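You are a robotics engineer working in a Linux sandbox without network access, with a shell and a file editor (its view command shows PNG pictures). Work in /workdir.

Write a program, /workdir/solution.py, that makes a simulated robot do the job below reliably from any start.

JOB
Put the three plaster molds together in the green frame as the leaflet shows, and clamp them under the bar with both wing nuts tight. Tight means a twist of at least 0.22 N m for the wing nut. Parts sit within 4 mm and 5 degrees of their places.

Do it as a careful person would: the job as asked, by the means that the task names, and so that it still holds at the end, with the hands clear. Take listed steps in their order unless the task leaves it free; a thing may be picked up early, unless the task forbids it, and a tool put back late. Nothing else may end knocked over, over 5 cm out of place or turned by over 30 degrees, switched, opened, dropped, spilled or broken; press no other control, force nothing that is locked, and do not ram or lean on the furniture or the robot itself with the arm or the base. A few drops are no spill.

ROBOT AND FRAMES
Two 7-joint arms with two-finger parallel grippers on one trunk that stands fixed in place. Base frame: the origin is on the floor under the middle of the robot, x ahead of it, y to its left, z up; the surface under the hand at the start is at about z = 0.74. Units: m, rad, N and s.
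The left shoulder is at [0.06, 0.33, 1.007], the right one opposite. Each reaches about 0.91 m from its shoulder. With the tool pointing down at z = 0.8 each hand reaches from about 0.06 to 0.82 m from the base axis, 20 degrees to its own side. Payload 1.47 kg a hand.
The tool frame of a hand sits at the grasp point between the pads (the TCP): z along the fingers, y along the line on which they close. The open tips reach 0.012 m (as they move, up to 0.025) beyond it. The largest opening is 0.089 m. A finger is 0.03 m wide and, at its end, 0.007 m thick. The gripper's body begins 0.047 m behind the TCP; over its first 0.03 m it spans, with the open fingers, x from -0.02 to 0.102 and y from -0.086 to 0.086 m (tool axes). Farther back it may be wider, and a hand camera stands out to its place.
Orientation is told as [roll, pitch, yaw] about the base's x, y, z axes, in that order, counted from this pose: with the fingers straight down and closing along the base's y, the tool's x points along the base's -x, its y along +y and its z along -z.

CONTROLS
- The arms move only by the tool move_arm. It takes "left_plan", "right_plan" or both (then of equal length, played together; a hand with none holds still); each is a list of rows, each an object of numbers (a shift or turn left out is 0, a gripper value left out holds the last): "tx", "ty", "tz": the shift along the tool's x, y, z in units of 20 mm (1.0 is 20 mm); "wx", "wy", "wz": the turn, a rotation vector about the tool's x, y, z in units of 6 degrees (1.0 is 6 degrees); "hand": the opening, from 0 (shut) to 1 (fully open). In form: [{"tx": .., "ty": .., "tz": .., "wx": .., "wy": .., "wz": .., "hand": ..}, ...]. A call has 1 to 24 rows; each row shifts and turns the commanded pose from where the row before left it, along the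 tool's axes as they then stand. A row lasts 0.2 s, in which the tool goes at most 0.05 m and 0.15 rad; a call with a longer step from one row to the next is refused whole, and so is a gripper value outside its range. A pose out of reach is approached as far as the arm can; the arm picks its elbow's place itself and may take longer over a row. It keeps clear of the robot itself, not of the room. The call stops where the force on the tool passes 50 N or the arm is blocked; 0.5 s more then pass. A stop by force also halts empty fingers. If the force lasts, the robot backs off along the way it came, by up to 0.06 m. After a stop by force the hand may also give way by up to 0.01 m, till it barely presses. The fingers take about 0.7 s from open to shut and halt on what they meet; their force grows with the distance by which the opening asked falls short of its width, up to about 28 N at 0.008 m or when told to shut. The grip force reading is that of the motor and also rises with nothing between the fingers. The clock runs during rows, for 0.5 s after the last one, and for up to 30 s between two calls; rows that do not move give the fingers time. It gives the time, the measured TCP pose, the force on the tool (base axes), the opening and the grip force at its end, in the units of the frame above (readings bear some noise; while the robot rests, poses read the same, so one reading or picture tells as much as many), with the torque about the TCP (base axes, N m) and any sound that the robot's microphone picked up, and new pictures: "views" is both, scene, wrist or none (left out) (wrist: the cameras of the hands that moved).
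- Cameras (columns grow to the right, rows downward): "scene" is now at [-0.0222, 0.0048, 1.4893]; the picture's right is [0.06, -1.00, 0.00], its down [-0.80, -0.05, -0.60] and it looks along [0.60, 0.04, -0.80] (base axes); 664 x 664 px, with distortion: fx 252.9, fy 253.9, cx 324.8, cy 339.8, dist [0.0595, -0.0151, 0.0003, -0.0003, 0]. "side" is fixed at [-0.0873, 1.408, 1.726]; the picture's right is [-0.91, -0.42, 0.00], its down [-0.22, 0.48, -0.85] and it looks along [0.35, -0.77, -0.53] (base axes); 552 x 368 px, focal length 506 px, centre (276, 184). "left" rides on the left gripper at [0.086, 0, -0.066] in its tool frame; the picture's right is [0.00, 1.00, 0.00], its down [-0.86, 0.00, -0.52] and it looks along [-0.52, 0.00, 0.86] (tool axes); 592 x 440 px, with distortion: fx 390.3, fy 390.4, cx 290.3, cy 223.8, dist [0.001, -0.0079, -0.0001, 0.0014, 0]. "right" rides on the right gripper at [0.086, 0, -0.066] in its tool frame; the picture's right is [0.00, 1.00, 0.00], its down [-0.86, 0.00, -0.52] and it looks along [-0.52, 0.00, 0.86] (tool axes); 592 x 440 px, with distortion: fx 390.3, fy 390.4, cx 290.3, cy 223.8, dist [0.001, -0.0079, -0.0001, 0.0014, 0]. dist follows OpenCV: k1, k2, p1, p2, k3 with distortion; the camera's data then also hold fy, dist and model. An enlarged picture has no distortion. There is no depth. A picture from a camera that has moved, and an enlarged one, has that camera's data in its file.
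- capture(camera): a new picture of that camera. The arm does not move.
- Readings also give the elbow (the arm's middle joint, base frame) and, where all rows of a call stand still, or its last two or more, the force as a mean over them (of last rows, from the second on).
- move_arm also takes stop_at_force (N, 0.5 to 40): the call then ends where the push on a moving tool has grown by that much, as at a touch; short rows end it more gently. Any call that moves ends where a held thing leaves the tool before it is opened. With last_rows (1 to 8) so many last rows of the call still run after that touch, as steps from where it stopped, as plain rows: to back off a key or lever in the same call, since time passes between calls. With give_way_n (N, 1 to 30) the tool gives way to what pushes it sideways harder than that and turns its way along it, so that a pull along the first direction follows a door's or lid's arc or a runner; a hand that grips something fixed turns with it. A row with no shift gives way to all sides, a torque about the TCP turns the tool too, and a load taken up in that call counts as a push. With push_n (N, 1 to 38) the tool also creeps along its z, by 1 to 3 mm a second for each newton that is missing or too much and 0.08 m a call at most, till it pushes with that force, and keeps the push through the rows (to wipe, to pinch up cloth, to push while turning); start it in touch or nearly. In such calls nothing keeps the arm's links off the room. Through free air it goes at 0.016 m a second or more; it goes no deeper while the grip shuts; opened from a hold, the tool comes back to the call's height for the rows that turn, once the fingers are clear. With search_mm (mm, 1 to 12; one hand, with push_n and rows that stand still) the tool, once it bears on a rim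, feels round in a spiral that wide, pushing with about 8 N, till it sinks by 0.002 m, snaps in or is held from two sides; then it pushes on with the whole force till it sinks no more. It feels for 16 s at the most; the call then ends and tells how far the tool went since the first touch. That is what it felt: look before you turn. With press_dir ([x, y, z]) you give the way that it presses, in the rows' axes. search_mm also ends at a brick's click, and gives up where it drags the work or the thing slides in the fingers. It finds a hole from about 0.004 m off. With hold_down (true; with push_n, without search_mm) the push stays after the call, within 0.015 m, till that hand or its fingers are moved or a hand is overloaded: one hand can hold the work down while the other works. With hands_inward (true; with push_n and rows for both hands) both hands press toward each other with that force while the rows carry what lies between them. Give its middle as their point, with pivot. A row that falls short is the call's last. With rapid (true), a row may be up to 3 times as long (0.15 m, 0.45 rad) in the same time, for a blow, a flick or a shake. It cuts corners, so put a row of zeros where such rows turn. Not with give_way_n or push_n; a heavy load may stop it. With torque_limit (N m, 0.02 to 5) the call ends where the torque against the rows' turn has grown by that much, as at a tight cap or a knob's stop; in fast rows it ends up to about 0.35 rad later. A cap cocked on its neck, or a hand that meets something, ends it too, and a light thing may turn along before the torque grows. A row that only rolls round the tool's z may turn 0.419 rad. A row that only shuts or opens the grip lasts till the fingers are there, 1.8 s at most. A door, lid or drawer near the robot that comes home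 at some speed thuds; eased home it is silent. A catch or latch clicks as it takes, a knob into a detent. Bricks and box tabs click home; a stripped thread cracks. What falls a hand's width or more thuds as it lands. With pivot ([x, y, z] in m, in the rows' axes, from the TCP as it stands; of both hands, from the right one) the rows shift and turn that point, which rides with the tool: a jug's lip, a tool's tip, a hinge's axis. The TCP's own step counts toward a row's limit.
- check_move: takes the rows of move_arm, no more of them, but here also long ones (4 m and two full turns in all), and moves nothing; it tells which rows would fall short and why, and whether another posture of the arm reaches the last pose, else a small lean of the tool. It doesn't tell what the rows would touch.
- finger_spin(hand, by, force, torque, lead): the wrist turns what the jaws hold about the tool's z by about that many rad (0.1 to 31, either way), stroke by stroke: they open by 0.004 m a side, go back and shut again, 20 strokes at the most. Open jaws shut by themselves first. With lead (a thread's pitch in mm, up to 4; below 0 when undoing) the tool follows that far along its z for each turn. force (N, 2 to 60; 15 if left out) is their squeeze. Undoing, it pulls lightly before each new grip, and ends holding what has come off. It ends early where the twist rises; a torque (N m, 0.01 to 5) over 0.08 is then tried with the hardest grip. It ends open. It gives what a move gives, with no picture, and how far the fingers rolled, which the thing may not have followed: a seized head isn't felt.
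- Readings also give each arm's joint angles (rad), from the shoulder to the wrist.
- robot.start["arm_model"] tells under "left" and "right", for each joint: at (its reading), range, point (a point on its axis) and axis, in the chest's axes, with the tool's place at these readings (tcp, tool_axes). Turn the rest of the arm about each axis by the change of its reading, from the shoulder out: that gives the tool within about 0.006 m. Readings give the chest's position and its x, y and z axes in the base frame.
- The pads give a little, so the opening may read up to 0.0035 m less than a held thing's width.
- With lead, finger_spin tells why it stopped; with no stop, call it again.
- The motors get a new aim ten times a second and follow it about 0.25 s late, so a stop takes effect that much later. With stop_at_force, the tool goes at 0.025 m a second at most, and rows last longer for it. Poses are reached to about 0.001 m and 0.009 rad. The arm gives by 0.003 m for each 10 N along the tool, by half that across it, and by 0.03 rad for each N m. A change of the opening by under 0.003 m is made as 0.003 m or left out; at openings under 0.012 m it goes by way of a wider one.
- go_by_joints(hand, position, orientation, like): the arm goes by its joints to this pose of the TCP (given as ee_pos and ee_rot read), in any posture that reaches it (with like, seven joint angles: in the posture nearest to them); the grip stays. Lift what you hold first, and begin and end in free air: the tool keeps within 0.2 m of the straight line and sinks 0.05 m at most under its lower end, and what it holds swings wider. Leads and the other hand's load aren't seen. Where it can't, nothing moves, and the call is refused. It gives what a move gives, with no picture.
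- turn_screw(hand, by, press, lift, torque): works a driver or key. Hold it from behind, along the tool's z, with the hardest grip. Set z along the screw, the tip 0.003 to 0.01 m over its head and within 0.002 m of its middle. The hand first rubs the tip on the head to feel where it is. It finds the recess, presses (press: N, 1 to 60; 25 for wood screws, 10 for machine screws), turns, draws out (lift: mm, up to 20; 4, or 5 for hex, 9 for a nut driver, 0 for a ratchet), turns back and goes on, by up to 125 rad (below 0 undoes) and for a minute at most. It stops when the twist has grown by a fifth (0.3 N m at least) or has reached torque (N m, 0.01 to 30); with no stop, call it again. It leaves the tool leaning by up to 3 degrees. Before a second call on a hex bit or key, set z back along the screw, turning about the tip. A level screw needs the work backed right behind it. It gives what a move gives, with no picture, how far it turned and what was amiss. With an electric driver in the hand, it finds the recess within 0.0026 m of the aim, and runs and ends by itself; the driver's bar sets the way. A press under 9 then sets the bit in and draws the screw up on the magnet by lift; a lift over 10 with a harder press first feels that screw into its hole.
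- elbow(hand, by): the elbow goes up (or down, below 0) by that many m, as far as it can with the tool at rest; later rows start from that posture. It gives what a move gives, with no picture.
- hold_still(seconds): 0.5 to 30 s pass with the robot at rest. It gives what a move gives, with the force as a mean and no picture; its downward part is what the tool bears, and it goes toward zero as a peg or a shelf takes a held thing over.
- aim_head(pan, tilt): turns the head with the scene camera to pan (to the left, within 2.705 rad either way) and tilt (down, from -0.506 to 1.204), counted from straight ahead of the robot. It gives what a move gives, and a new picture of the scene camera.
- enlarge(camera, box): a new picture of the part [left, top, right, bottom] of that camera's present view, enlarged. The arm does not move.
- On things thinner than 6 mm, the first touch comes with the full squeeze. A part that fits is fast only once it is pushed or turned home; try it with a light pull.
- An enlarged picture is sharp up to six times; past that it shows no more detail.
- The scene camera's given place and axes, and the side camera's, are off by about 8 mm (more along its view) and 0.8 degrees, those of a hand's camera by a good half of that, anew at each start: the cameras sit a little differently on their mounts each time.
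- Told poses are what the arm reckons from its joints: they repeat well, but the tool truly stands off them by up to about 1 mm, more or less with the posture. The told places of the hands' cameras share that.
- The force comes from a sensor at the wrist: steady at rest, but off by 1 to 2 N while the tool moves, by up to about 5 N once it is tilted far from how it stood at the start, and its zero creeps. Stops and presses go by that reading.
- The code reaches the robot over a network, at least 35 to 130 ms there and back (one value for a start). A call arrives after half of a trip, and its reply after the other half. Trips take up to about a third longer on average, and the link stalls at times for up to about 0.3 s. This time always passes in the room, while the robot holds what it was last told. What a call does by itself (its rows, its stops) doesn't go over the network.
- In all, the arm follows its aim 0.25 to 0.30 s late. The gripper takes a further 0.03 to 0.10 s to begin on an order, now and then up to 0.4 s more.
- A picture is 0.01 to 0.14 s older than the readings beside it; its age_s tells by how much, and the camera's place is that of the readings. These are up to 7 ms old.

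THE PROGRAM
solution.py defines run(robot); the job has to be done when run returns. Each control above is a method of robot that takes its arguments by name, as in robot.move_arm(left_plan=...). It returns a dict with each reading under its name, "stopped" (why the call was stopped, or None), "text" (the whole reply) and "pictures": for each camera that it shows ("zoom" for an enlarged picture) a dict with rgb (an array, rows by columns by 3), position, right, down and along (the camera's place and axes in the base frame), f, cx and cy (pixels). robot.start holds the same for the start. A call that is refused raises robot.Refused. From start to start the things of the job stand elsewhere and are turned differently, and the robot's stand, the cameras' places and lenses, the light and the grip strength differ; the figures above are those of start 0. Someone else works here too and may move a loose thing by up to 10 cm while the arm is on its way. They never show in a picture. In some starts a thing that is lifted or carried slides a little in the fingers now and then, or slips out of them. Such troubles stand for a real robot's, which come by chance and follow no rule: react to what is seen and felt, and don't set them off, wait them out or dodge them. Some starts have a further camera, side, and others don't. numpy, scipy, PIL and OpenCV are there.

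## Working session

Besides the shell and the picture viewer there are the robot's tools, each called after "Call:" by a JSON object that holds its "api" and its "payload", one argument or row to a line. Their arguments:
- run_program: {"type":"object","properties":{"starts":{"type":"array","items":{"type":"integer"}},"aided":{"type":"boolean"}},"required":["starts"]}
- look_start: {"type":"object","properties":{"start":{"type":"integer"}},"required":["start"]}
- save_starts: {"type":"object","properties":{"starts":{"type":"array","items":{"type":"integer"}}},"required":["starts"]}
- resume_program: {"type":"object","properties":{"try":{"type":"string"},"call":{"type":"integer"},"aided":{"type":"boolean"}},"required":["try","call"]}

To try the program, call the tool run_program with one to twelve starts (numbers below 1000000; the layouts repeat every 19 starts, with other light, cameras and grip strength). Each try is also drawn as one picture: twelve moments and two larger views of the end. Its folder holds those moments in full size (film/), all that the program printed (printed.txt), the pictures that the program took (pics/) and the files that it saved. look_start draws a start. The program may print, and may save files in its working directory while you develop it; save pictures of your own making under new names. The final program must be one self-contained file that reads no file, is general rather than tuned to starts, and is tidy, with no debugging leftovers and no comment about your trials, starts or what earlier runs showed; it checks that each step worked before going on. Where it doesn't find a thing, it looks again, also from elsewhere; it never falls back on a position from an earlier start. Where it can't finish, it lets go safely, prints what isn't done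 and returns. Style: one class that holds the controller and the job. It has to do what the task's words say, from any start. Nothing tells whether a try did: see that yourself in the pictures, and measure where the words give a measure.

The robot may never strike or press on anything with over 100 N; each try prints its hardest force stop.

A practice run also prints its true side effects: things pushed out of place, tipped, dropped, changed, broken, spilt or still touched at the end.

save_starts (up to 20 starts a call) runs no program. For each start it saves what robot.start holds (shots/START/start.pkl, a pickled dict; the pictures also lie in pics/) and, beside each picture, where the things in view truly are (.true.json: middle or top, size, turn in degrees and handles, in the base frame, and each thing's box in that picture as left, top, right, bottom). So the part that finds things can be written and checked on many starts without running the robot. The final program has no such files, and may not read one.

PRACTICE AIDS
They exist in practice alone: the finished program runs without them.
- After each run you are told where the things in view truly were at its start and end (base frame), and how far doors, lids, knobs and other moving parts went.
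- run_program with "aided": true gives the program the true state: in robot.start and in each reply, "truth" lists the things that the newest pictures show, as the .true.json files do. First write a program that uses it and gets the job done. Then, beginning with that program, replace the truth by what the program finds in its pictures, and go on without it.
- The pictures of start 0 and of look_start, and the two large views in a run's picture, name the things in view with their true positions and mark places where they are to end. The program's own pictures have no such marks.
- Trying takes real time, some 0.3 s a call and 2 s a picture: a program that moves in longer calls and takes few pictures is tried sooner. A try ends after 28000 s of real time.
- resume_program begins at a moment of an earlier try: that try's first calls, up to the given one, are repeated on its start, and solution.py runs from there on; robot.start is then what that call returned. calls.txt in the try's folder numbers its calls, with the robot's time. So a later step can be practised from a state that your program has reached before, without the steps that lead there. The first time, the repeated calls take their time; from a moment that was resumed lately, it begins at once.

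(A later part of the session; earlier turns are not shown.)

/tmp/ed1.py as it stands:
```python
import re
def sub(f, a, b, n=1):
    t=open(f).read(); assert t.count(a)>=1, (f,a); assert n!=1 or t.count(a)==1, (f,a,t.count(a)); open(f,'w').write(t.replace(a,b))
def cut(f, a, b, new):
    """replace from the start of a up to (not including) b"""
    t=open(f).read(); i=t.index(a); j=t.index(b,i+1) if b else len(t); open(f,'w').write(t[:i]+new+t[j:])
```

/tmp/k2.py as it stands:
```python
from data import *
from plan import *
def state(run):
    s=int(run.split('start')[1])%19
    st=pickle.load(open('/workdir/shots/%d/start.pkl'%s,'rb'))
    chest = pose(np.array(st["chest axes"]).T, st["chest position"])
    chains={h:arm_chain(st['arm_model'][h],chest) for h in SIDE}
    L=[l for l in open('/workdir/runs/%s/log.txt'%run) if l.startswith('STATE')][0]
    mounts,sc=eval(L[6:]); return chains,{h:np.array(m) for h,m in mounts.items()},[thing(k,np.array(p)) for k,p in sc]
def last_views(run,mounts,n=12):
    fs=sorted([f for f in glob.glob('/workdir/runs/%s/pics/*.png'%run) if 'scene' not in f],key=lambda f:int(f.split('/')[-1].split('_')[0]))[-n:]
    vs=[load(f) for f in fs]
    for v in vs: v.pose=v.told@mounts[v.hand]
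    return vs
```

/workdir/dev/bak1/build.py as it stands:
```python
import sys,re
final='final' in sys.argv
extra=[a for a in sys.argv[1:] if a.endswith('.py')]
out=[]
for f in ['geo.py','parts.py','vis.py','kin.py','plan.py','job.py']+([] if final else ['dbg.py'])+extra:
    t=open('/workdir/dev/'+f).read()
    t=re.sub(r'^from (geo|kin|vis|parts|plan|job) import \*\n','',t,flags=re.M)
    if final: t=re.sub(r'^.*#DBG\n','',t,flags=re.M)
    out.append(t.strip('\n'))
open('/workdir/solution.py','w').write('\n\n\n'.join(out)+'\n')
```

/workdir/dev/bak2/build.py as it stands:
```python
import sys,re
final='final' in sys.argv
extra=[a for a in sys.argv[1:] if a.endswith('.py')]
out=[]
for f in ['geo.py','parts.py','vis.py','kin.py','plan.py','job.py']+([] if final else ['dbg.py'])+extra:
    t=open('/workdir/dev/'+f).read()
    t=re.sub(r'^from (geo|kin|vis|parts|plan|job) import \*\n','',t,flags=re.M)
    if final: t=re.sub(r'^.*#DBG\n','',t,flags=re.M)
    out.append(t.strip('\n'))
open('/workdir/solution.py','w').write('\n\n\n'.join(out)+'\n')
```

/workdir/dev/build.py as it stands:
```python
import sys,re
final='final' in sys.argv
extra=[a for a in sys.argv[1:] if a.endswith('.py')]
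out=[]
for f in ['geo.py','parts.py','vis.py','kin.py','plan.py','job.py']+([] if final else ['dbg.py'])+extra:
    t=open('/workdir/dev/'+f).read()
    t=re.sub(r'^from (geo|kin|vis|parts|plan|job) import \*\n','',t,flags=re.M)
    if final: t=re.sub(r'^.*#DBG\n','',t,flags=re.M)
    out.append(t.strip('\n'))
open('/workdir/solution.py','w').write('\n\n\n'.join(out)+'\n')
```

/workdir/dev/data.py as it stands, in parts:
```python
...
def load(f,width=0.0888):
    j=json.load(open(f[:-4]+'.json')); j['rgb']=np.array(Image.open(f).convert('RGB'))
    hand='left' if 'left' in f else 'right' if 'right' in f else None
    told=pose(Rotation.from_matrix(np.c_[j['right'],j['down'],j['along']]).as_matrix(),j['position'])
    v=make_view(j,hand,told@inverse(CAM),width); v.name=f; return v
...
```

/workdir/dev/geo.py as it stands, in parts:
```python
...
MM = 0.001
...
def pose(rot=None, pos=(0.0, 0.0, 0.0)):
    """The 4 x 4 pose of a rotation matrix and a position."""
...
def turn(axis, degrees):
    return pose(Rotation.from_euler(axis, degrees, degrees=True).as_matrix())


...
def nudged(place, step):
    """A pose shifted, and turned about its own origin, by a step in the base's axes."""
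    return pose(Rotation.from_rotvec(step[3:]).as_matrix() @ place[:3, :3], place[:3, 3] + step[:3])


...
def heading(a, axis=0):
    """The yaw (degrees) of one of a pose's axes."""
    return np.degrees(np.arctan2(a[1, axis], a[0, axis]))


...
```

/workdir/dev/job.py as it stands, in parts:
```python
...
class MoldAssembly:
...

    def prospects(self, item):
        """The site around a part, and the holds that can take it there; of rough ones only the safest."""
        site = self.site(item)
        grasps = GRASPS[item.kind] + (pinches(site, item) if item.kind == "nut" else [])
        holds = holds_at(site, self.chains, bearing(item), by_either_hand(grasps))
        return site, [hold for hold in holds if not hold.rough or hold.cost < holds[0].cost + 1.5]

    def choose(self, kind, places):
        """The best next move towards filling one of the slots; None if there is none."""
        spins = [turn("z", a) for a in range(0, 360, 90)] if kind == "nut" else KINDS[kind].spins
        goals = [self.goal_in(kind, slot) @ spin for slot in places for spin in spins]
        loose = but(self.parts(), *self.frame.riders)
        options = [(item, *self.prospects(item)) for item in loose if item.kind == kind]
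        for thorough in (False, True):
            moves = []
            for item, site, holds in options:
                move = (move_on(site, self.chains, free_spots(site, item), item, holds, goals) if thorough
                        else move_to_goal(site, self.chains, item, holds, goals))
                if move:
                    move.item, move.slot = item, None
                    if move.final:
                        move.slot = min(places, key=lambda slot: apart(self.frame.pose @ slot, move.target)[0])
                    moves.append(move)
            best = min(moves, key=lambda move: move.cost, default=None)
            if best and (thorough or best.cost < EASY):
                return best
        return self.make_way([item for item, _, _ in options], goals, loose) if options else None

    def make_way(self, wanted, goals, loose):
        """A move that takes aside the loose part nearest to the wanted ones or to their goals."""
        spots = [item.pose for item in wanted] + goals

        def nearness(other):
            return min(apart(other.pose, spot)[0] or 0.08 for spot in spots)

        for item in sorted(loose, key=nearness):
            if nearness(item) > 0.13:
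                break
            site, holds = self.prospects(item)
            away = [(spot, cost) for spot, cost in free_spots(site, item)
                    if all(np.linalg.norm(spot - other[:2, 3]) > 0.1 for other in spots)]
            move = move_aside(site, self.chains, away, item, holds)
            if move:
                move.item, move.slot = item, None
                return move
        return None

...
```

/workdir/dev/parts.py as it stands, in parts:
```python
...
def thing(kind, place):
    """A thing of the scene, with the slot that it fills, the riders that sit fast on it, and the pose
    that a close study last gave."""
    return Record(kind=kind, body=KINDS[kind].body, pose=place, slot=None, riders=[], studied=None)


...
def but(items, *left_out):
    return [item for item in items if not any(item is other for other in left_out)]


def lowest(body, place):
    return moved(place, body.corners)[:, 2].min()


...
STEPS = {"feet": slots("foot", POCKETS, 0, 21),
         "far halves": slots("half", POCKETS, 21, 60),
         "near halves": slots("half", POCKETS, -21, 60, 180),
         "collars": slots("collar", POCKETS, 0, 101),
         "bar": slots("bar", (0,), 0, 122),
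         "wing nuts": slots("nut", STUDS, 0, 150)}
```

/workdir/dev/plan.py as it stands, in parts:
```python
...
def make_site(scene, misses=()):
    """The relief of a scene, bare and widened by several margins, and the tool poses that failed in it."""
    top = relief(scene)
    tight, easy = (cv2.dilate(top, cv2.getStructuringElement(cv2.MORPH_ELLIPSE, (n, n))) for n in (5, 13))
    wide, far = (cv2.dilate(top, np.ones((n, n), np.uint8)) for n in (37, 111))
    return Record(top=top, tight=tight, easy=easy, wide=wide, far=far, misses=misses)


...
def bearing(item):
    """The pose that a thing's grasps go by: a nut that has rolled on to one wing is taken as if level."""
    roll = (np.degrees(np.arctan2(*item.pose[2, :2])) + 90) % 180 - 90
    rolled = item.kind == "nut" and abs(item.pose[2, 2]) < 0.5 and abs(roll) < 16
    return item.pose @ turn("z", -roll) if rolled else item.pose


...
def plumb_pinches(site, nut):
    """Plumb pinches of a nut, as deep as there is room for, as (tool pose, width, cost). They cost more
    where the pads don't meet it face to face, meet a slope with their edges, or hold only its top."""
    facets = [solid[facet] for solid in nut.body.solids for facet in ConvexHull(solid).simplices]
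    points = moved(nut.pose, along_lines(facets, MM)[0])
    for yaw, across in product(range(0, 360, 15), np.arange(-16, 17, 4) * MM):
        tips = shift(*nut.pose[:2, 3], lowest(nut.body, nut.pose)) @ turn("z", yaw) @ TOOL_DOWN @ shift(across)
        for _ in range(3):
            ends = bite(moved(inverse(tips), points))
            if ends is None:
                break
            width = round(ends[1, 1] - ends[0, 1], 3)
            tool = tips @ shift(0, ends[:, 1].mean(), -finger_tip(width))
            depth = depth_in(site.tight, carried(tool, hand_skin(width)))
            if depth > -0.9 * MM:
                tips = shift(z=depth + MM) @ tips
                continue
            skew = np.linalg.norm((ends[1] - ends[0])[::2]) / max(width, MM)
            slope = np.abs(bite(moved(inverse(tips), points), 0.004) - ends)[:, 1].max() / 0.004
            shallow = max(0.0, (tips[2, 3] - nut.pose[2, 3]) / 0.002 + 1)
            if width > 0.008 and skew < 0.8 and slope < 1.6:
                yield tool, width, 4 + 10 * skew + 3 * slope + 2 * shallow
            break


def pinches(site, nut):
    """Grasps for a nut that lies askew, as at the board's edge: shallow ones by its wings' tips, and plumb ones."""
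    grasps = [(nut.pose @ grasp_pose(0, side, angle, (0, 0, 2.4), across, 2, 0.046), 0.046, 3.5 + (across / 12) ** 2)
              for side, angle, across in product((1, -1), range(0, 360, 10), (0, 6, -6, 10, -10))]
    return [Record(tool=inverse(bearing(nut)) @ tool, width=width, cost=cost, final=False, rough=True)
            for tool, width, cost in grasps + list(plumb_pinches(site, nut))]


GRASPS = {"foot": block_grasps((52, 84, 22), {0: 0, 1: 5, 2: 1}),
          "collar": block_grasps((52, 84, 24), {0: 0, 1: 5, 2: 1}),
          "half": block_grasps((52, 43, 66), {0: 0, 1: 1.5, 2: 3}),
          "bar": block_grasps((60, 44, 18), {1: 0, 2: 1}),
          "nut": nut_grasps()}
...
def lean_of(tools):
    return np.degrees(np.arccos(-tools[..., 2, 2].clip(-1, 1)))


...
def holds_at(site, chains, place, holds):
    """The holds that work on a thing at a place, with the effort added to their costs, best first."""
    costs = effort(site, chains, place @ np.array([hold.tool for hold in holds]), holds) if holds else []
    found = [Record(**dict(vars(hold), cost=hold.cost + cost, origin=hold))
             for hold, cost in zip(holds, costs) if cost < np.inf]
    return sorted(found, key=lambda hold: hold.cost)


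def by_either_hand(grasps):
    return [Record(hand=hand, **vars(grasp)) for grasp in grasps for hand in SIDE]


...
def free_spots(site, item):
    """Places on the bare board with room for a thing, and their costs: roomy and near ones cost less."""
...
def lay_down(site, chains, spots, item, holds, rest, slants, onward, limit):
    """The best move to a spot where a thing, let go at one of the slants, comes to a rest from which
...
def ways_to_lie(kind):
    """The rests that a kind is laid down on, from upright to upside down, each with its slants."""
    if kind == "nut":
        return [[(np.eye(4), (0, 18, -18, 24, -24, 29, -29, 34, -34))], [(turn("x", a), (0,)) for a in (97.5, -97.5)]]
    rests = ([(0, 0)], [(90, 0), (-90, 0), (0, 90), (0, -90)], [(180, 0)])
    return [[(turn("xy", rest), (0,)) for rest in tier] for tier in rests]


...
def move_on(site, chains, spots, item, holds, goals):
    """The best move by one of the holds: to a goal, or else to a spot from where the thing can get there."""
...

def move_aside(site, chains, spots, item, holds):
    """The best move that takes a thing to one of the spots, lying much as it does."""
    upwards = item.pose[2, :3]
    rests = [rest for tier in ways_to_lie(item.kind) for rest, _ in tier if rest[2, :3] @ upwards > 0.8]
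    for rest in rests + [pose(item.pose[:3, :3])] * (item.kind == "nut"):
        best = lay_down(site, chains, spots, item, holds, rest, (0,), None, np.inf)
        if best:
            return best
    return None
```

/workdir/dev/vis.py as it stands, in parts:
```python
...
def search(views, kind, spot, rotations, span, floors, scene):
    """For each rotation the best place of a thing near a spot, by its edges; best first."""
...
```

View /tmp/m2.png

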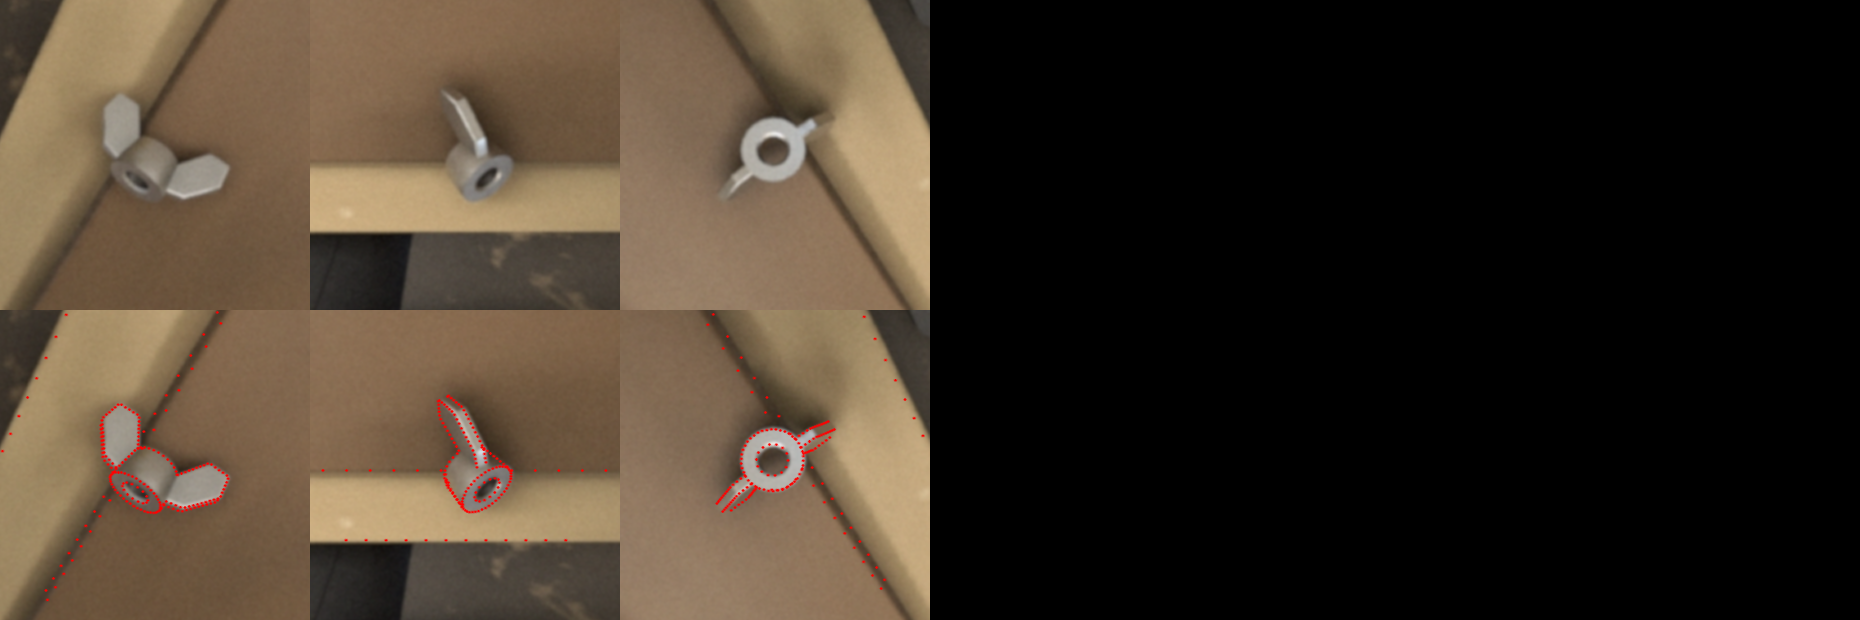

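```bash
cd /workdir/dev; cat > /tmp/n1.py <<'E'
exec(open('/tmp/k2.py').read())
import time
chains,mounts,sc=state('028_start67')
nut=[t for t in sc if t.kind=='nut' and t.pose[2,3]<0.8][0]
frame=sc[0]
site=make_site(but(sc,nut))
print(nut.pose.round(4), lowest(nut.body,nut.pose))
pp=list(plumb_pinches(site,nut))
print('plumb',[(w,round(c,1),round(heading(t))) for t,w,c in pp])
grasps=GRASPS['nut']+pinches(site,nut)
holds=holds_at(site,chains,bearing(nut),by_either_hand(grasps))
for h in holds[:12]: print(h.hand,h.width,round(h.cost,1),h.rough,round(lean_of(bearing(nut)@h.tool)))
print(len(holds))
spins=[turn("z", a) for a in range(0, 360, 90)]
goals=[frame.pose@s@sp for s in STEPS['wing nuts'][1] for sp in spins]
hs=[h for h in holds if not h.rough or h.cost<holds[0].cost+1.5]
t=time.time(); m=move_on(site,chains,free_spots(site,nut),nut,hs,goals); print(m and m.cost,time.time()-t)
t=time.time(); m=move_on(site,chains,free_spots(site,nut),nut,holds,goals); print(m and (m.cost,m.hold.width),time.time()-t)
m=move_aside(site,chains,free_spots(site,nut),nut,hs); print(m and (m.cost,m.hold.width))
E
./py /tmp/n1.py
```

```text
[[-0.94 -0.21  0.27  0.34]
 [-0.02  0.82  0.57 -0.16]
 [-0.34  0.53 -0.78  0.76]
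 [ 0.    0.    0.    1.  ]] 0.7409960621
plumb [(np.float64(0.021), np.float64(5.1), 180), (np.float64(0.021), np.float64(4.3), 180), (np.float64(0.021), np.float64(4.3), 180), (np.float64(0.021), np.float64(4.3), 180), (np.float64(0.02), np.float64(5.2), 180), (np.float64(0.014), np.float64(7.9), -165), (np.float64(0.02), np.float64(6.1), -165), (np.float64(0.021), np.float64(5.7), -165), (np.float64(0.021), np.float64(6.0), -165), (np.float64(0.021), np.float64(6.0), -165), (np.float64(0.021), np.float64(6.0), -165), (np.float64(0.021), np.float64(6.0), -165), (np.float64(0.021), np.float64(6.0), -165), (np.float64(0.02), np.float64(5.0), -165), (np.float64(0.018), np.float64(8.2), -150), (np.float64(0.021), np.float64(7.0), -150), (np.float64(0.021), np.float64(8.0), -150), (np.float64(0.021), np.float64(8.0), -150), (np.float64(0.021), np.float64(9.7), -150), (np.float64(0.022), np.float64(13.2), -150), (np.float64(0.022), np.float64(13.2), -150), (np.float64(0.022), np.float64(13.2), -150), (np.float64(0.02), np.float64(12.0), -135), (np.float64(0.023), np.float64(12.2), -135), (np.float64(0.023), np.float64(13.9), -135), (np.float64(0.023), np.float64(13.9), -135), (np.float64(0.025), np.float64(11.1), -135), (np.float64(0.025), np.float64(11.1), -135), (np.float64(0.025), np.float64(8.7), -120), (np.float64(0.027), np.float64(12.2), -120), (np.float64(0.028), np.float64(13.0), -120), (np.float64(0.032), np.float64(15.0), -120), (np.float64(0.035), np.float64(12.6), -120), (np.float64(0.033), np.float64(12.2), -120), (np.float64(0.031), np.float64(12.0), -120), (np.float64(0.027), np.float64(12.5), -120), (np.float64(0.026), np.float64(11.1), -120), (np.float64(0.04), np.float64(9.4), -105), (np.float64(0.04), np.float64(9.4), -105), (np.float64(0.04), np.float64(9.4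), -105), (np.float64(0.037), np.float64(9.9), -105), (np.float64(0.033), np.float64(11.1), -105), (np.float64(0.027), np.float64(13.3), -105), (np.float64(0.038), np.float64(10.0), -90), (np.float64(0.043), np.float64(6.8), -90), (np.float64(0.043), np.float64(6.8), -90), (np.float64(0.043), np.float64(6.8), -90), (np.float64(0.043), np.float64(6.8), -90), (np.float64(0.042), np.float64(6.8), -90), (np.float64(0.04), np.float64(7.8), -90), (np.float64(0.043), np.float64(6.0), -75), (np.float64(0.043), np.float64(6.0), -75), (np.float64(0.043), np.float64(6.0), -75), (np.float64(0.043), np.float64(6.0), -75), (np.float64(0.043), np.float64(6.0), -75), (np.float64(0.042), np.float64(5.9), -75), (np.float64(0.042), np.float64(5.2), -75), (np.float64(0.036), np.float64(7.8), -75), (np.float64(0.022), np.float64(9.3), -60), (np.float64(0.04), np.float64(7.2), -60), (np.float64(0.041), np.float64(6.9), -60), (np.float64(0.041), np.float64(6.9), -60), (np.float64(0.041), np.float64(6.9), -60), (np.float64(0.041), np.float64(6.7), -60), (np.float64(0.038), np.float64(7.3), -60), (np.float64(0.038), np.float64(5.2), -60), (np.float64(0.02), np.float64(7.7), -45), (np.float64(0.021), np.float64(8.9), -45), (np.float64(0.034), np.float64(10.4), -45), (np.float64(0.037), np.float64(8.9), -45), (np.float64(0.037), np.float64(8.9), -45), (np.float64(0.036), np.float64(7.6), -45), (np.float64(0.036), np.float64(7.0), -45), (np.float64(0.036), np.float64(6.6), -45), (np.float64(0.019), np.float64(5.0), -30), (np.float64(0.021), np.float64(4.7), -30), (np.float64(0.021), np.float64(8.2), -30), (np.float64(0.025), np.float64(11.1), -30), (np.float64(0.031), np.float64(9.5), -30), (np.float64(0.033), np.float64(8.5), -30), (np.float64(0.033), np.float64(8.5), -30), (np.float64(0.033), np.float64(8.5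), -30), (np.float64(0.032), np.float64(8.4), -30), (np.float64(0.019), np.float64(4.8), -15), (np.float64(0.021), np.float64(4.8), -15), (np.float64(0.021), np.float64(5.2), -15), (np.float64(0.021), np.float64(8.0), -15), (np.float64(0.025), np.float64(11.5), -15), (np.float64(0.027), np.float64(11.5), -15), (np.float64(0.028), np.float64(11.8), -15), (np.float64(0.028), np.float64(11.2), -15), (np.float64(0.027), np.float64(11.0), -15), (np.float64(0.02), np.float64(5.2), 0), (np.float64(0.021), np.float64(4.3), 0), (np.float64(0.021), np.float64(4.3), 0), (np.float64(0.021), np.float64(4.3), 0), (np.float64(0.021), np.float64(5.1), 0), (np.float64(0.02), np.float64(5.0), 15), (np.float64(0.021), np.float64(6.0), 15), (np.float64(0.021), np.float64(6.0), 15), (np.float64(0.021), np.float64(6.0), 15), (np.float64(0.021), np.float64(6.0), 15), (np.float64(0.021), np.float64(6.0), 15), (np.float64(0.021), np.float64(5.7), 15), (np.float64(0.02), np.float64(6.1), 15), (np.float64(0.014), np.float64(7.9), 15), (np.float64(0.022), np.float64(13.2), 30), (np.float64(0.022), np.float64(13.2), 30), (np.float64(0.022), np.float64(13.2), 30), (np.float64(0.021), np.float64(9.7), 30), (np.float64(0.021), np.float64(8.0), 30), (np.float64(0.021), np.float64(8.0), 30), (np.float64(0.021), np.float64(7.0), 30), (np.float64(0.018), np.float64(8.2), 30), (np.float64(0.025), np.float64(11.1), 45), (np.float64(0.025), np.float64(11.1), 45), (np.float64(0.023), np.float64(13.9), 45), (np.float64(0.023), np.float64(13.9), 45), (np.float64(0.023), np.float64(12.2), 45), (np.float64(0.02), np.float64(12.0), 45), (np.float64(0.026), np.float64(11.1), 60), (np.float64(0.027), np.float64(12.5), 60), (np.float64(0.031), np.float64(12.0), 60), (np.float64(0.033), np.float64(12.2), 60), (np.float64(0.035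), np.float64(12.6), 60), (np.float64(0.032), np.float64(15.0), 60), (np.float64(0.028), np.float64(13.0), 60), (np.float64(0.027), np.float64(12.2), 60), (np.float64(0.025), np.float64(8.7), 60), (np.float64(0.027), np.float64(13.3), 75), (np.float64(0.033), np.float64(11.1), 75), (np.float64(0.037), np.float64(9.9), 75), (np.float64(0.04), np.float64(9.4), 75), (np.float64(0.04), np.float64(9.4), 75), (np.float64(0.04), np.float64(9.4), 75), (np.float64(0.04), np.float64(7.8), 90), (np.float64(0.042), np.float64(6.8), 90), (np.float64(0.043), np.float64(6.8), 90), (np.float64(0.043), np.float64(6.8), 90), (np.float64(0.043), np.float64(6.8), 90), (np.float64(0.043), np.float64(6.8), 90), (np.float64(0.038), np.float64(10.0), 90), (np.float64(0.036), np.float64(7.8), 105), (np.float64(0.042), np.float64(5.2), 105), (np.float64(0.042), np.float64(5.9), 105), (np.float64(0.043), np.float64(6.0), 105), (np.float64(0.043), np.float64(6.0), 105), (np.float64(0.043), np.float64(6.0), 105), (np.float64(0.043), np.float64(6.0), 105), (np.float64(0.043), np.float64(6.0), 105), (np.float64(0.038), np.float64(5.2), 120), (np.float64(0.038), np.float64(7.3), 120), (np.float64(0.041), np.float64(6.7), 120), (np.float64(0.041), np.float64(6.9), 120), (np.float64(0.041), np.float64(6.9), 120), (np.float64(0.041), np.float64(6.9), 120), (np.float64(0.04), np.float64(7.2), 120), (np.float64(0.022), np.float64(9.3), 120), (np.float64(0.036), np.float64(6.6), 135), (np.float64(0.036), np.float64(7.0), 135), (np.float64(0.036), np.float64(7.6), 135), (np.float64(0.037), np.float64(8.9), 135), (np.float64(0.037), np.float64(8.9), 135), (np.float64(0.034), np.float64(10.4), 135), (np.float64(0.021), np.float64(8.9), 135), (np.float64(0.02), np.float64(7.7), 135), (np.float64(0.032), np.float64(8.4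), 150), (np.float64(0.033), np.float64(8.5), 150), (np.float64(0.033), np.float64(8.5), 150), (np.float64(0.033), np.float64(8.5), 150), (np.float64(0.031), np.float64(9.5), 150), (np.float64(0.025), np.float64(11.1), 150), (np.float64(0.021), np.float64(8.2), 150), (np.float64(0.021), np.float64(4.7), 150), (np.float64(0.019), np.float64(5.0), 150), (np.float64(0.027), np.float64(11.0), 165), (np.float64(0.028), np.float64(11.2), 165), (np.float64(0.028), np.float64(11.8), 165), (np.float64(0.027), np.float64(11.5), 165), (np.float64(0.025), np.float64(11.5), 165), (np.float64(0.021), np.float64(8.0), 165), (np.float64(0.021), np.float64(5.2), 165), (np.float64(0.021), np.float64(4.8), 165), (np.float64(0.019), np.float64(4.8), 165)]
left 0.046 2.8 False 20
left 0.046 2.9 False 20
left 0.046 3.0 False 20
left 0.046 3.0 False 22
left 0.046 3.6 False 21
right 0.046 3.9 False 22
right 0.046 4.4 False 21
left 0.046 4.5 False 22
left 0.046 4.7 True 20
left 0.046 4.8 True 20
left 0.021 5.0 True 0
left 0.021 5.0 True 0
348
None 4.942367792129517
(np.float64(14.803718481603365), 0.046) 4.53374719619751
None
```

```bash
cd /workdir/dev; cat > /tmp/n1.py <<'E'
exec(open('/tmp/k2.py').read())
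import time
chains,mounts,sc=state('028_start67')
nut=[t for t in sc if t.kind=='nut' and t.pose[2,3]<0.8][0]
frame=sc[0]
site=make_site(but(sc,nut))
spins=[turn("z", a) for a in range(0, 360, 90)]
goals=[frame.pose@s@sp for s in STEPS['wing nuts'][1] for sp in spins]
rng=np.random.default_rng(0)
P=nut.pose
for k in range(7):
    nut.pose=nudged(P,np.r_[rng.normal(0,0.0007,3),rng.normal(0,0.03,3)]*(k>0))
    grasps=GRASPS['nut']+pinches(site,nut)
    holds=holds_at(site,chains,bearing(nut),by_either_hand(grasps))
    for d in (1.5,3,6):
        hs=[h for h in holds if not h.rough or h.cost<holds[0].cost+d]
        m=move_on(site,chains,free_spots(site,nut),nut,hs,goals)
        a=move_aside(site,chains,free_spots(site,nut),nut,hs)
        f=lambda m: m and (round(float(m.cost),1),round(float(m.hold.cost),1),float(m.hold.width),m.hold.rough,round(lean_of(bearing(nut)@m.hold.tool)),round(lean_of(m.target@m.hold.tool)))
        print(k,d,round(holds[0].cost,1),f(m),f(a))
E
./py /tmp/n1.py
```

```text
0 1.5 2.8 None None
0 3 2.8 None (5.1, 5.0, 0.021, True, 0, 0)
0 6 2.8 (14.8, 6.5, 0.046, True, 21, 42) (5.1, 5.0, 0.021, True, 0, 0)
1 1.5 4.9 None (5.3, 5.2, 0.021, True, 0, 0)
1 3 4.9 (15.5, 7.1, 0.042, True, 0, 54) (5.3, 5.2, 0.021, True, 0, 0)
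1 6 4.9 (15.5, 7.1, 0.042, True, 0, 54) (5.3, 5.2, 0.021, True, 0, 0)
2 1.5 5.0 None (5.2, 5.2, 0.021, True, 0, 0)
2 3 5.0 (15.2, 7.0, 0.042, True, 0, 53) (5.2, 5.2, 0.021, True, 0, 0)
2 6 5.0 (15.2, 7.0, 0.042, True, 0, 53) (5.2, 5.2, 0.021, True, 0, 0)
3 1.5 5.1 (13.7, 6.2, 0.046, True, 39, 13) (5.3, 5.2, 0.021, True, 0, 0)
3 3 5.1 (13.7, 6.2, 0.046, True, 39, 13) (5.3, 5.2, 0.021, True, 0, 0)
3 6 5.1 (13.7, 6.2, 0.046, True, 39, 13) (5.3, 5.2, 0.021, True, 0, 0)
4 1.5 4.9 None (5.1, 5.1, 0.021, True, 0, 0)
4 3 4.9 (15.4, 7.1, 0.042, True, 0, 53) (5.1, 5.1, 0.021, True, 0, 0)
4 6 4.9 (15.4, 7.1, 0.042, True, 0, 53) (5.1, 5.1, 0.021, True, 0, 0)
5 1.5 2.8 None None
5 3 2.8 None (5.1, 5.0, 0.021, True, 0, 0)
5 6 2.8 (13.9, 6.4, 0.046, True, 39, 13) (5.1, 5.0, 0.021, True, 0, 0)
6 1.5 5.1 (13.6, 6.2, 0.046, True, 39, 13) (5.3, 5.3, 0.021, True, 0, 0)
6 3 5.1 (13.6, 6.2, 0.046, True, 39, 13) (5.3, 5.3, 0.021, True, 0, 0)
6 6 5.1 (13.6, 6.2, 0.046, True, 39, 13) (5.3, 5.3, 0.021, True, 0, 0)
```

```bash
cd /workdir/dev; cat data.py | sed -n 40,70p; cat > /tmp/e.py <<'E'
exec(open('/tmp/ed1.py').read())
cut('job.py','    def prospects(self, item):','    def choose(self','''    def prospects(self, item, rough=False):
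        """The site around a part, and the holds that can take it there: also rough ones, if they will do."""
        site = self.site(item)
        grasps = GRASPS[item.kind] + (pinches(site, item) if rough and item.kind == "nut" else [])
        return site, holds_at(site, self.chains, bearing(item), by_either_hand(grasps))

''')
sub('job.py','''        """A move that takes aside the loose part nearest to the wanted ones or to their goals."""''','''        """A move that takes aside the loose part nearest to the wanted ones or to their goals, or else
        a wanted one itself."""''')
sub('job.py','''            site, holds = self.prospects(item)
            away =''','''            site, holds = self.prospects(item, rough=True)
            away =''')
cut('plan.py','def move_aside(','ZZZZ','''def move_aside(site, chains, spots, item, holds):
    """The best move that takes a thing to one of the spots, lying much as it does."""
    upwards = item.pose[2, :3]
    rests = [rest for tier in ways_to_lie(item.kind) for rest, _ in tier if rest[2, :3] @ upwards > 0.8]
    moves = [lay_down(site, chains, spots, item, holds, rest, (0,), None, np.inf)
             for rest in rests + [pose(item.pose[:3, :3])] * (item.kind == "nut")]
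    return min(filter(None, moves), key=lambda move: move.cost, default=None)
''') if False else None
s=open('plan.py').read()
s=s[:s.index('def move_aside(')]+'''def move_aside(site, chains, spots, item, holds):
    """The best move that takes a thing to one of the spots, lying much as it does."""
    upwards = item.pose[2, :3]
    rests = [rest for tier in ways_to_lie(item.kind) for rest, _ in tier if rest[2, :3] @ upwards > 0.8]
    moves = [lay_down(site, chains, spots, item, holds, rest, (0,), None, np.inf)
             for rest in rests + [pose(item.pose[:3, :3])] * (item.kind == "nut")]
    return min(filter(None, moves), key=lambda move: move.cost, default=None)
'''
open('plan.py','w').write(s)
sub('plan.py','lowest(nut.body, nut.pose)) @ turn("z", yaw)','lowest(nut.body, nut.pose) + MM) @ turn("z", yaw)')
E
python /tmp/e.py; grep -n "lowest(nut.body, nut.pose) + MM" plan.py
```

```text
    u=project(v,np.array(p))[0]; d=np.linalg.norm(v.pose[:3,3]-p); rp=v.f*r/d; sc=size/2/rp
    A=np.array([[sc,0,size/2-sc*u[0]],[0,sc,size/2-sc*u[1]]]); im=cv2.warpAffine(np.clip(v.image,0,255).astype(np.uint8),A,(size,size),flags=cv2.INTER_CUBIC)
    for t in things if dots else ():
        for q in edges_in(v,t,things)[1]@A[:,:2].T+A[:,2]:
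            cv2.circle(im,(int(q[0]*16),int(q[1]*16)),12,(255,0,0),-1,cv2.LINE_AA,4)
    return im
def show(t): return f"{t.kind:6} {t.pose[:3,3]*1000} yaw {np.degrees(np.arctan2(t.pose[1,0],t.pose[0,0])):.1f} up {t.pose[2,:3]} tilt {np.degrees(np.arccos(np.clip(t.pose[2,2],-1,1))):.1f}"
import builtins
builtins.LOG=lambda *a: None
builtins.SAVE=lambda *a: None
builtins.show=show
import re
def glances(run):
    """(name, view, scene, subject, log line) for the saved glances of a run."""
    pics=[(f[:-5]+'.png',json.load(open(f))) for f in glob.glob(run+'/pics/*.json') if re.search(r'_(left|right)\.json',f)]
    pics.sort(key=lambda p:int(p[0].split('/')[-1].split('_')[0]))
    L=open(run+'/log.txt').read().split('\n'); out={}; k=0
    for i,l in enumerate(L):
        if l.startswith('  saved'):
            n=l.split()[1]; told,vp,fp,th=pickle.load(open(f'{run}/{n}.pkl','rb'))
            while np.linalg.norm(np.array(pics[k][1]['position'])-told[:3,3])>1e-4: k+=1
            line=[x for x in L[max(0,i-4):i] if x.startswith('  glance')][-1]; p=np.array(eval(re.search(r'\[.*?\]',line).group()))/1000
            out[n]=Record(file=pics[k][0],vp=vp,fp=fp,th=th,subject=int(np.argmin([np.linalg.norm(q[:3,3]-p) for _,q in th])),line=line); k+=1
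    return out
def open_glance(g,width=0.06):
    v=load(g.file,width); v.pose=g.vp; v.fingers[0].pose=g.fp
    sc=[thing(k,p) for k,p in g.th]
    return v,sc,sc[g.subject]
174:        tips = shift(*nut.pose[:2, 3], lowest(nut.body, nut.pose) + MM) @ turn("z", yaw) @ TOOL_DOWN @ shift(across)
```

```bash
cd /workdir/dev; cat > /tmp/n2.py <<'E'
exec(open('/tmp/k2.py').read())
import time,os
spins=[turn("z", a) for a in range(0, 360, 90)]
for run in sorted(os.listdir('/workdir/runs')):
    if run[:3] not in ('025','026','027','028'): continue
    chains,mounts,_=state(run)
    L=open('/workdir/runs/%s/log.txt'%run).read().split('\n')
    last=None
    for i,l in enumerate(L):
        if not l.startswith('STUDY') or 'saved' not in L[i+2]: continue
        told,vp,fp,th=pickle.load(open('/workdir/runs/%s/%s.pkl'%(run,L[i+2].split()[1]),'rb'))
        p=np.array(eval(re.search(r'\[.*?\]',L[i+1]).group()))/1000
        if last is not None and np.linalg.norm(p-last)<0.002: continue
        last=p
        sc=[thing(k,q) for k,q in th]; nut=min(sc,key=lambda t:np.linalg.norm(t.pose[:3,3]-p))
        frame=sc[0]; site=make_site(but(sc,nut))
        goals=[frame.pose@s@sp for s in STEPS['wing nuts'][1] for sp in spins]
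        holds=holds_at(site,chains,bearing(nut),by_either_hand(GRASPS['nut']))
        t=time.time()
        m=move_on(site,chains,free_spots(site,nut),nut,holds,goals)
        holds=holds_at(site,chains,bearing(nut),by_either_hand(GRASPS['nut']+pinches(site,nut)))
        a=move_aside(site,chains,free_spots(site,nut),nut,holds)
        f=lambda m: m and (round(float(m.cost),1),round(float(m.hold.cost),1),float(m.hold.width),m.hold.rough,round(lean_of(bearing(nut)@m.hold.tool)),round(lean_of(m.target@m.hold.tool)))
        print(run,(p*1000).round(),'tilt',round(np.degrees(np.arccos(nut.pose[2,2]))),f(m),f(a),round(time.time()-t,1),flush=True)
E
timeout 550 ./py /tmp/n2.py
```

```text
025_start44 [ 319. -345.  754.] tilt 71 None (7.0, 6.5, 0.046, True, 30, 5) 0.7
025_start44 [700.  30. 756.] tilt 134 None (5.3, 4.0, 0.046, False, 6, 6) 3.4
025_start46 [351. 264. 760.] tilt 119 (9.3, 2.6, 0.046, False, 19, 2) (3.1, 2.6, 0.046, False, 19, 2) 4.1
025_start46 [339. -42. 764.] tilt 1 (0.6, 0.1, 0.0033, False, 1, 0) (0.2, 0.0, 0.0033, False, 1, 0) 0.8
025_start46 [335. -24. 764.] tilt 0 (0.6, 0.1, 0.0033, False, 0, 0) (0.2, 0.0, 0.0033, False, 0, 0) 1.0
025_start46 [336. -34. 764.] tilt 0 (0.6, 0.1, 0.0033, False, 0, 0) (0.2, 0.0, 0.0033, False, 0, 0) 1.2
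025_start46 [ 320. -153.  756.] tilt 40 (3.9, 3.3, 0.0033, False, 40, 0) (4.8, 3.3, 0.0033, False, 40, 40) 0.3
025_start46 [314.  74. 748.] tilt 100 (7.8, 3.4, 0.046, False, 10, 61) (3.0, 2.3, 0.046, False, 0, 2) 1.5
025_start46 [339. -50. 765.] tilt 0 (0.6, 0.1, 0.0033, False, 0, 0) (0.2, 0.0, 0.0033, False, 0, 0) 0.8
025_start46 [345.  25. 764.] tilt 0 (0.5, 0.0, 0.0033, False, 0, 0) (0.2, 0.0, 0.0033, False, 0, 0) 1.0
026_start46 [335. 101. 758.] tilt 137 None (5.4, 5.1, 0.021, True, 0, 0) 0.5
026_start46 [328. 401. 752.] tilt 75 None (8.9, 8.5, 0.044, True, 0, 2) 0.5
026_start46 [463. 506. 751.] tilt 140 (10.2, 1.7, 0.046, False, 5, 38) (2.0, 1.4, 0.046, False, 0, 0) 3.7
026_start46 [341. 190. 760.] tilt 100 (7.9, 2.7, 0.046, False, 5, 61) (1.8, 0.9, 0.046, False, 0, 2) 1.7
026_start46 [575. 506. 748.] tilt 100 None (7.6, 6.5, 0.045, True, 0, 3) 0.6
026_start47 [279.  66. 752.] tilt 84 None (9.1, 7.9, 0.037, True, 0, 0) 0.6
026_start47 [276.  61. 753.] tilt 1 (0.7, 0.1, 0.0033, False, 1, 0) (0.5, 0.1, 0.0033, False, 1, 0) 0.6
027_start47 [280.  66. 751.] tilt 85 None (10.2, 9.0, 0.037, True, 0, 0) 0.7
027_start47 [274. 154. 753.] tilt 8 (2.5, 1.7, 0.0033, False, 8, 0) (2.2, 1.7, 0.0033, False, 8, 0) 0.6
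027_start48 [ 342. -163.  757.] tilt 138 None (5.7, 5.2, 0.021, True, 0, 0) 0.7
027_start48 [332. -45. 758.] tilt 135 None (5.6, 5.3, 0.02, True, 0, 0) 0.8
027_start48 [551. 356. 748.] tilt 118 None (5.6, 4.8, 0.046, True, 0, 0) 0.9
027_start48 [318.  31. 751.] tilt 93 None (10.6, 10.0, 0.038, True, 0, 4) 1.2
027_start48 [318.  41. 750.] tilt 93 None (10.7, 9.5, 0.023, True, 0, 0) 0.7
027_start48 [318.  52. 748.] tilt 112 None (13.2, 11.8, 0.016, True, 0, 4) 0.6
028_start40 [ 236. -100.  758.] tilt 141 (13.1, 3.4, 0.046, False, 20, 52) (5.2, 5.1, 0.021, True, 0, 0) 4.8
028_start67 [ 342. -162.  758.] tilt 141 None (5.1, 5.0, 0.021, True, 0, 0) 5.2
```

```bash
cd /workdir/dev; python build.py; cd ../runs; for r in 028_start38 028_start39 028_start40 028_start45 028_start49; do echo == $r; grep "^SURVEY\|^LOOK\|^STUDY\|nuts at\|short\|forget\|^END\|rough\|left the tool\|aside\|Error\|twisted" $r/log.txt | cut -c1-170; done
```

```text
== 028_start38
SURVEY t 18.5
  twisted 0.15 0.01 66.6 [0.04 0.04 0.04 0.05 0.05 0.05 0.04 0.07 0.08 0.08 0.08 0.1  0.08 0.1  0.1  0.12 0.12 0.12 0.12 0.13 0.15 0.14 0.14 0.17]
  twisted 0.24 -0.026 38.0 [0.1  0.14 0.12 0.13 0.15 0.19 0.11 0.25 0.21 0.23 0.27 0.25]
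  twisted 0.33 0.01 14.8 [0.26 0.29 0.28 0.3  0.33 0.31 0.44]
  twisted 0.33 -0.02 6.8 [0.26 0.35 0.39]
nuts at [142.4, 143.6]
END t 1201.5
== 028_start39
SURVEY t 17.9
LOOK FOR [0.349 0.206 0.785] [] t 405.2
  forget half [348.9, 206.0, 785.0] yaw 98.7 tilt 0.0 R0.83/0.99/2.58
  twisted 0.15 0.02 77.1 [0.03 0.02 0.03 0.03 0.03 0.03 0.04 0.03 0.04 0.05 0.06 0.06 0.09 0.11 0.09 0.11 0.1  0.14 0.12 0.13 0.08 0.15 0.17 0.17]
  twisted 0.24 0.0 69.9 [0.07 0.11 0.1  0.1  0.12 0.14 0.15 0.16 0.19 0.12 0.19 0.17 0.17 0.22 0.23 0.16 0.21 0.22 0.24 0.24 0.21 0.26 0.28]
  twisted 0.33 0.02 6.0 [0.37 0.39 0.43]
  twisted 0.33 -0.012 15.0 [0.31 0.32 0.26 0.27 0.34 0.33 0.36]
nuts at [143.1, 141.0]
END t 1248.5
== 028_start40
SURVEY t 18.9
LOOK FOR [0.477 0.285 0.785] [] t 270.2
  forget half [478.2, 280.4, 785.0] yaw 14.7 tilt 0.0 R0.77/0.89/3.03
STUDY 3 nut [233.9, -102.2, 759.5] yaw -38.4 tilt 128.4 -> nut [236.5, -100.4, 758.1] yaw -43.8 tilt 141.4 0.85 t 701.4
  stop stopped in row 18 (right hand): the held thing left the tool [ 0.1  0.8 -0.4] [-0.09  0.02  0.11]
  forget nut [303.8, 5.2, 759.9] yaw -140.4 tilt 97.3 R0.66/0.92/1.26
LOOK FOR [ 0.311 -0.012  0.816] ['nut'] t 829.4
STUDY 3 nut [235.6, -100.5, 756.2] yaw -44.8 tilt 142.5 -> nut [236.5, -100.5, 758.1] yaw -43.7 tilt 141.4 0.83 t 868.3
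  twisted 0.15 -0.014 74.7 [0.03 0.03 0.03 0.03 0.04 0.02 0.02 0.05 0.06 0.06 0.05 0.07 0.07 0.04 0.08 0.1  0.1  0.06 0.08 0.14 0.16 0.18]
  twisted 0.24 -0.01 45.5 [0.06 0.07 0.08 0.08 0.09 0.1  0.1  0.14 0.42 0.74]
  twisted 0.33 -0.01 12.4 [0.29 0.27 0.28 0.35 0.34 0.42]
  twisted 0.33 -0.01 4.0 [0.64 0.79]
nuts at [142.5, 142.0]
END t 1484.6
== 028_start45
SURVEY t 18.4
LOOK FOR [ 0.603 -0.282  0.785] [] t 314.4
  forget half [607.7, -283.9, 785.0] yaw 15.6 tilt 0.0 R0.70/0.97/2.93
  twisted 0.15 -0.01 121.5 [0.03 0.03 0.01 0.02 0.02 0.02 0.03 0.05 0.06 0.05 0.05 0.05 0.08 0.07 0.07 0.09 0.08 0.09 0.08 0.09 0.09 0.08 0.09 0.1  0.09 0.1  0.11 0.1  0.
  twisted 0.24 -0.018 36.1 [0.13 0.14 0.15 0.16 0.15 0.17 0.18 0.18 0.2  0.19 0.18 0.26 0.3 ]
  twisted 0.33 -0.01 34.2 [0.27 0.18 0.28 0.21 0.26 0.29 0.21 0.33 0.25 0.37 0.35 0.28]
  twisted 0.33 -0.02 6.0 [0.31 0.46 0.49]
nuts at [141.9, 140.8]
END t 1341.3
== 028_start49
SURVEY t 20.4
  twisted 0.15 -0.04 100.3 [0.03 0.01 0.03 0.04 0.04 0.01 0.05 0.07 0.05 0.06 0.05 0.05 0.07 0.1  0.08 0.09 0.1  0.07 0.08 0.1  0.09 0.1  0.1  0.1  0.12 0.11 0.11 0.1  0.
  twisted 0.24 0.004 29.3 [0.12 0.11 0.13 0.14 0.12 0.19 0.26 0.26 0.29]
  twisted 0.33 -0.036 44.3 [0.16 0.22 0.24 0.23 0.25 0.22 0.3  0.32 0.26 0.31 0.32 0.31 0.31 0.33 0.35 0.34]
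  twisted 0.33 0.0 6.0 [0.37 0.47 0.48]
nuts at [143.2, 143.3]
END t 1381.2
```

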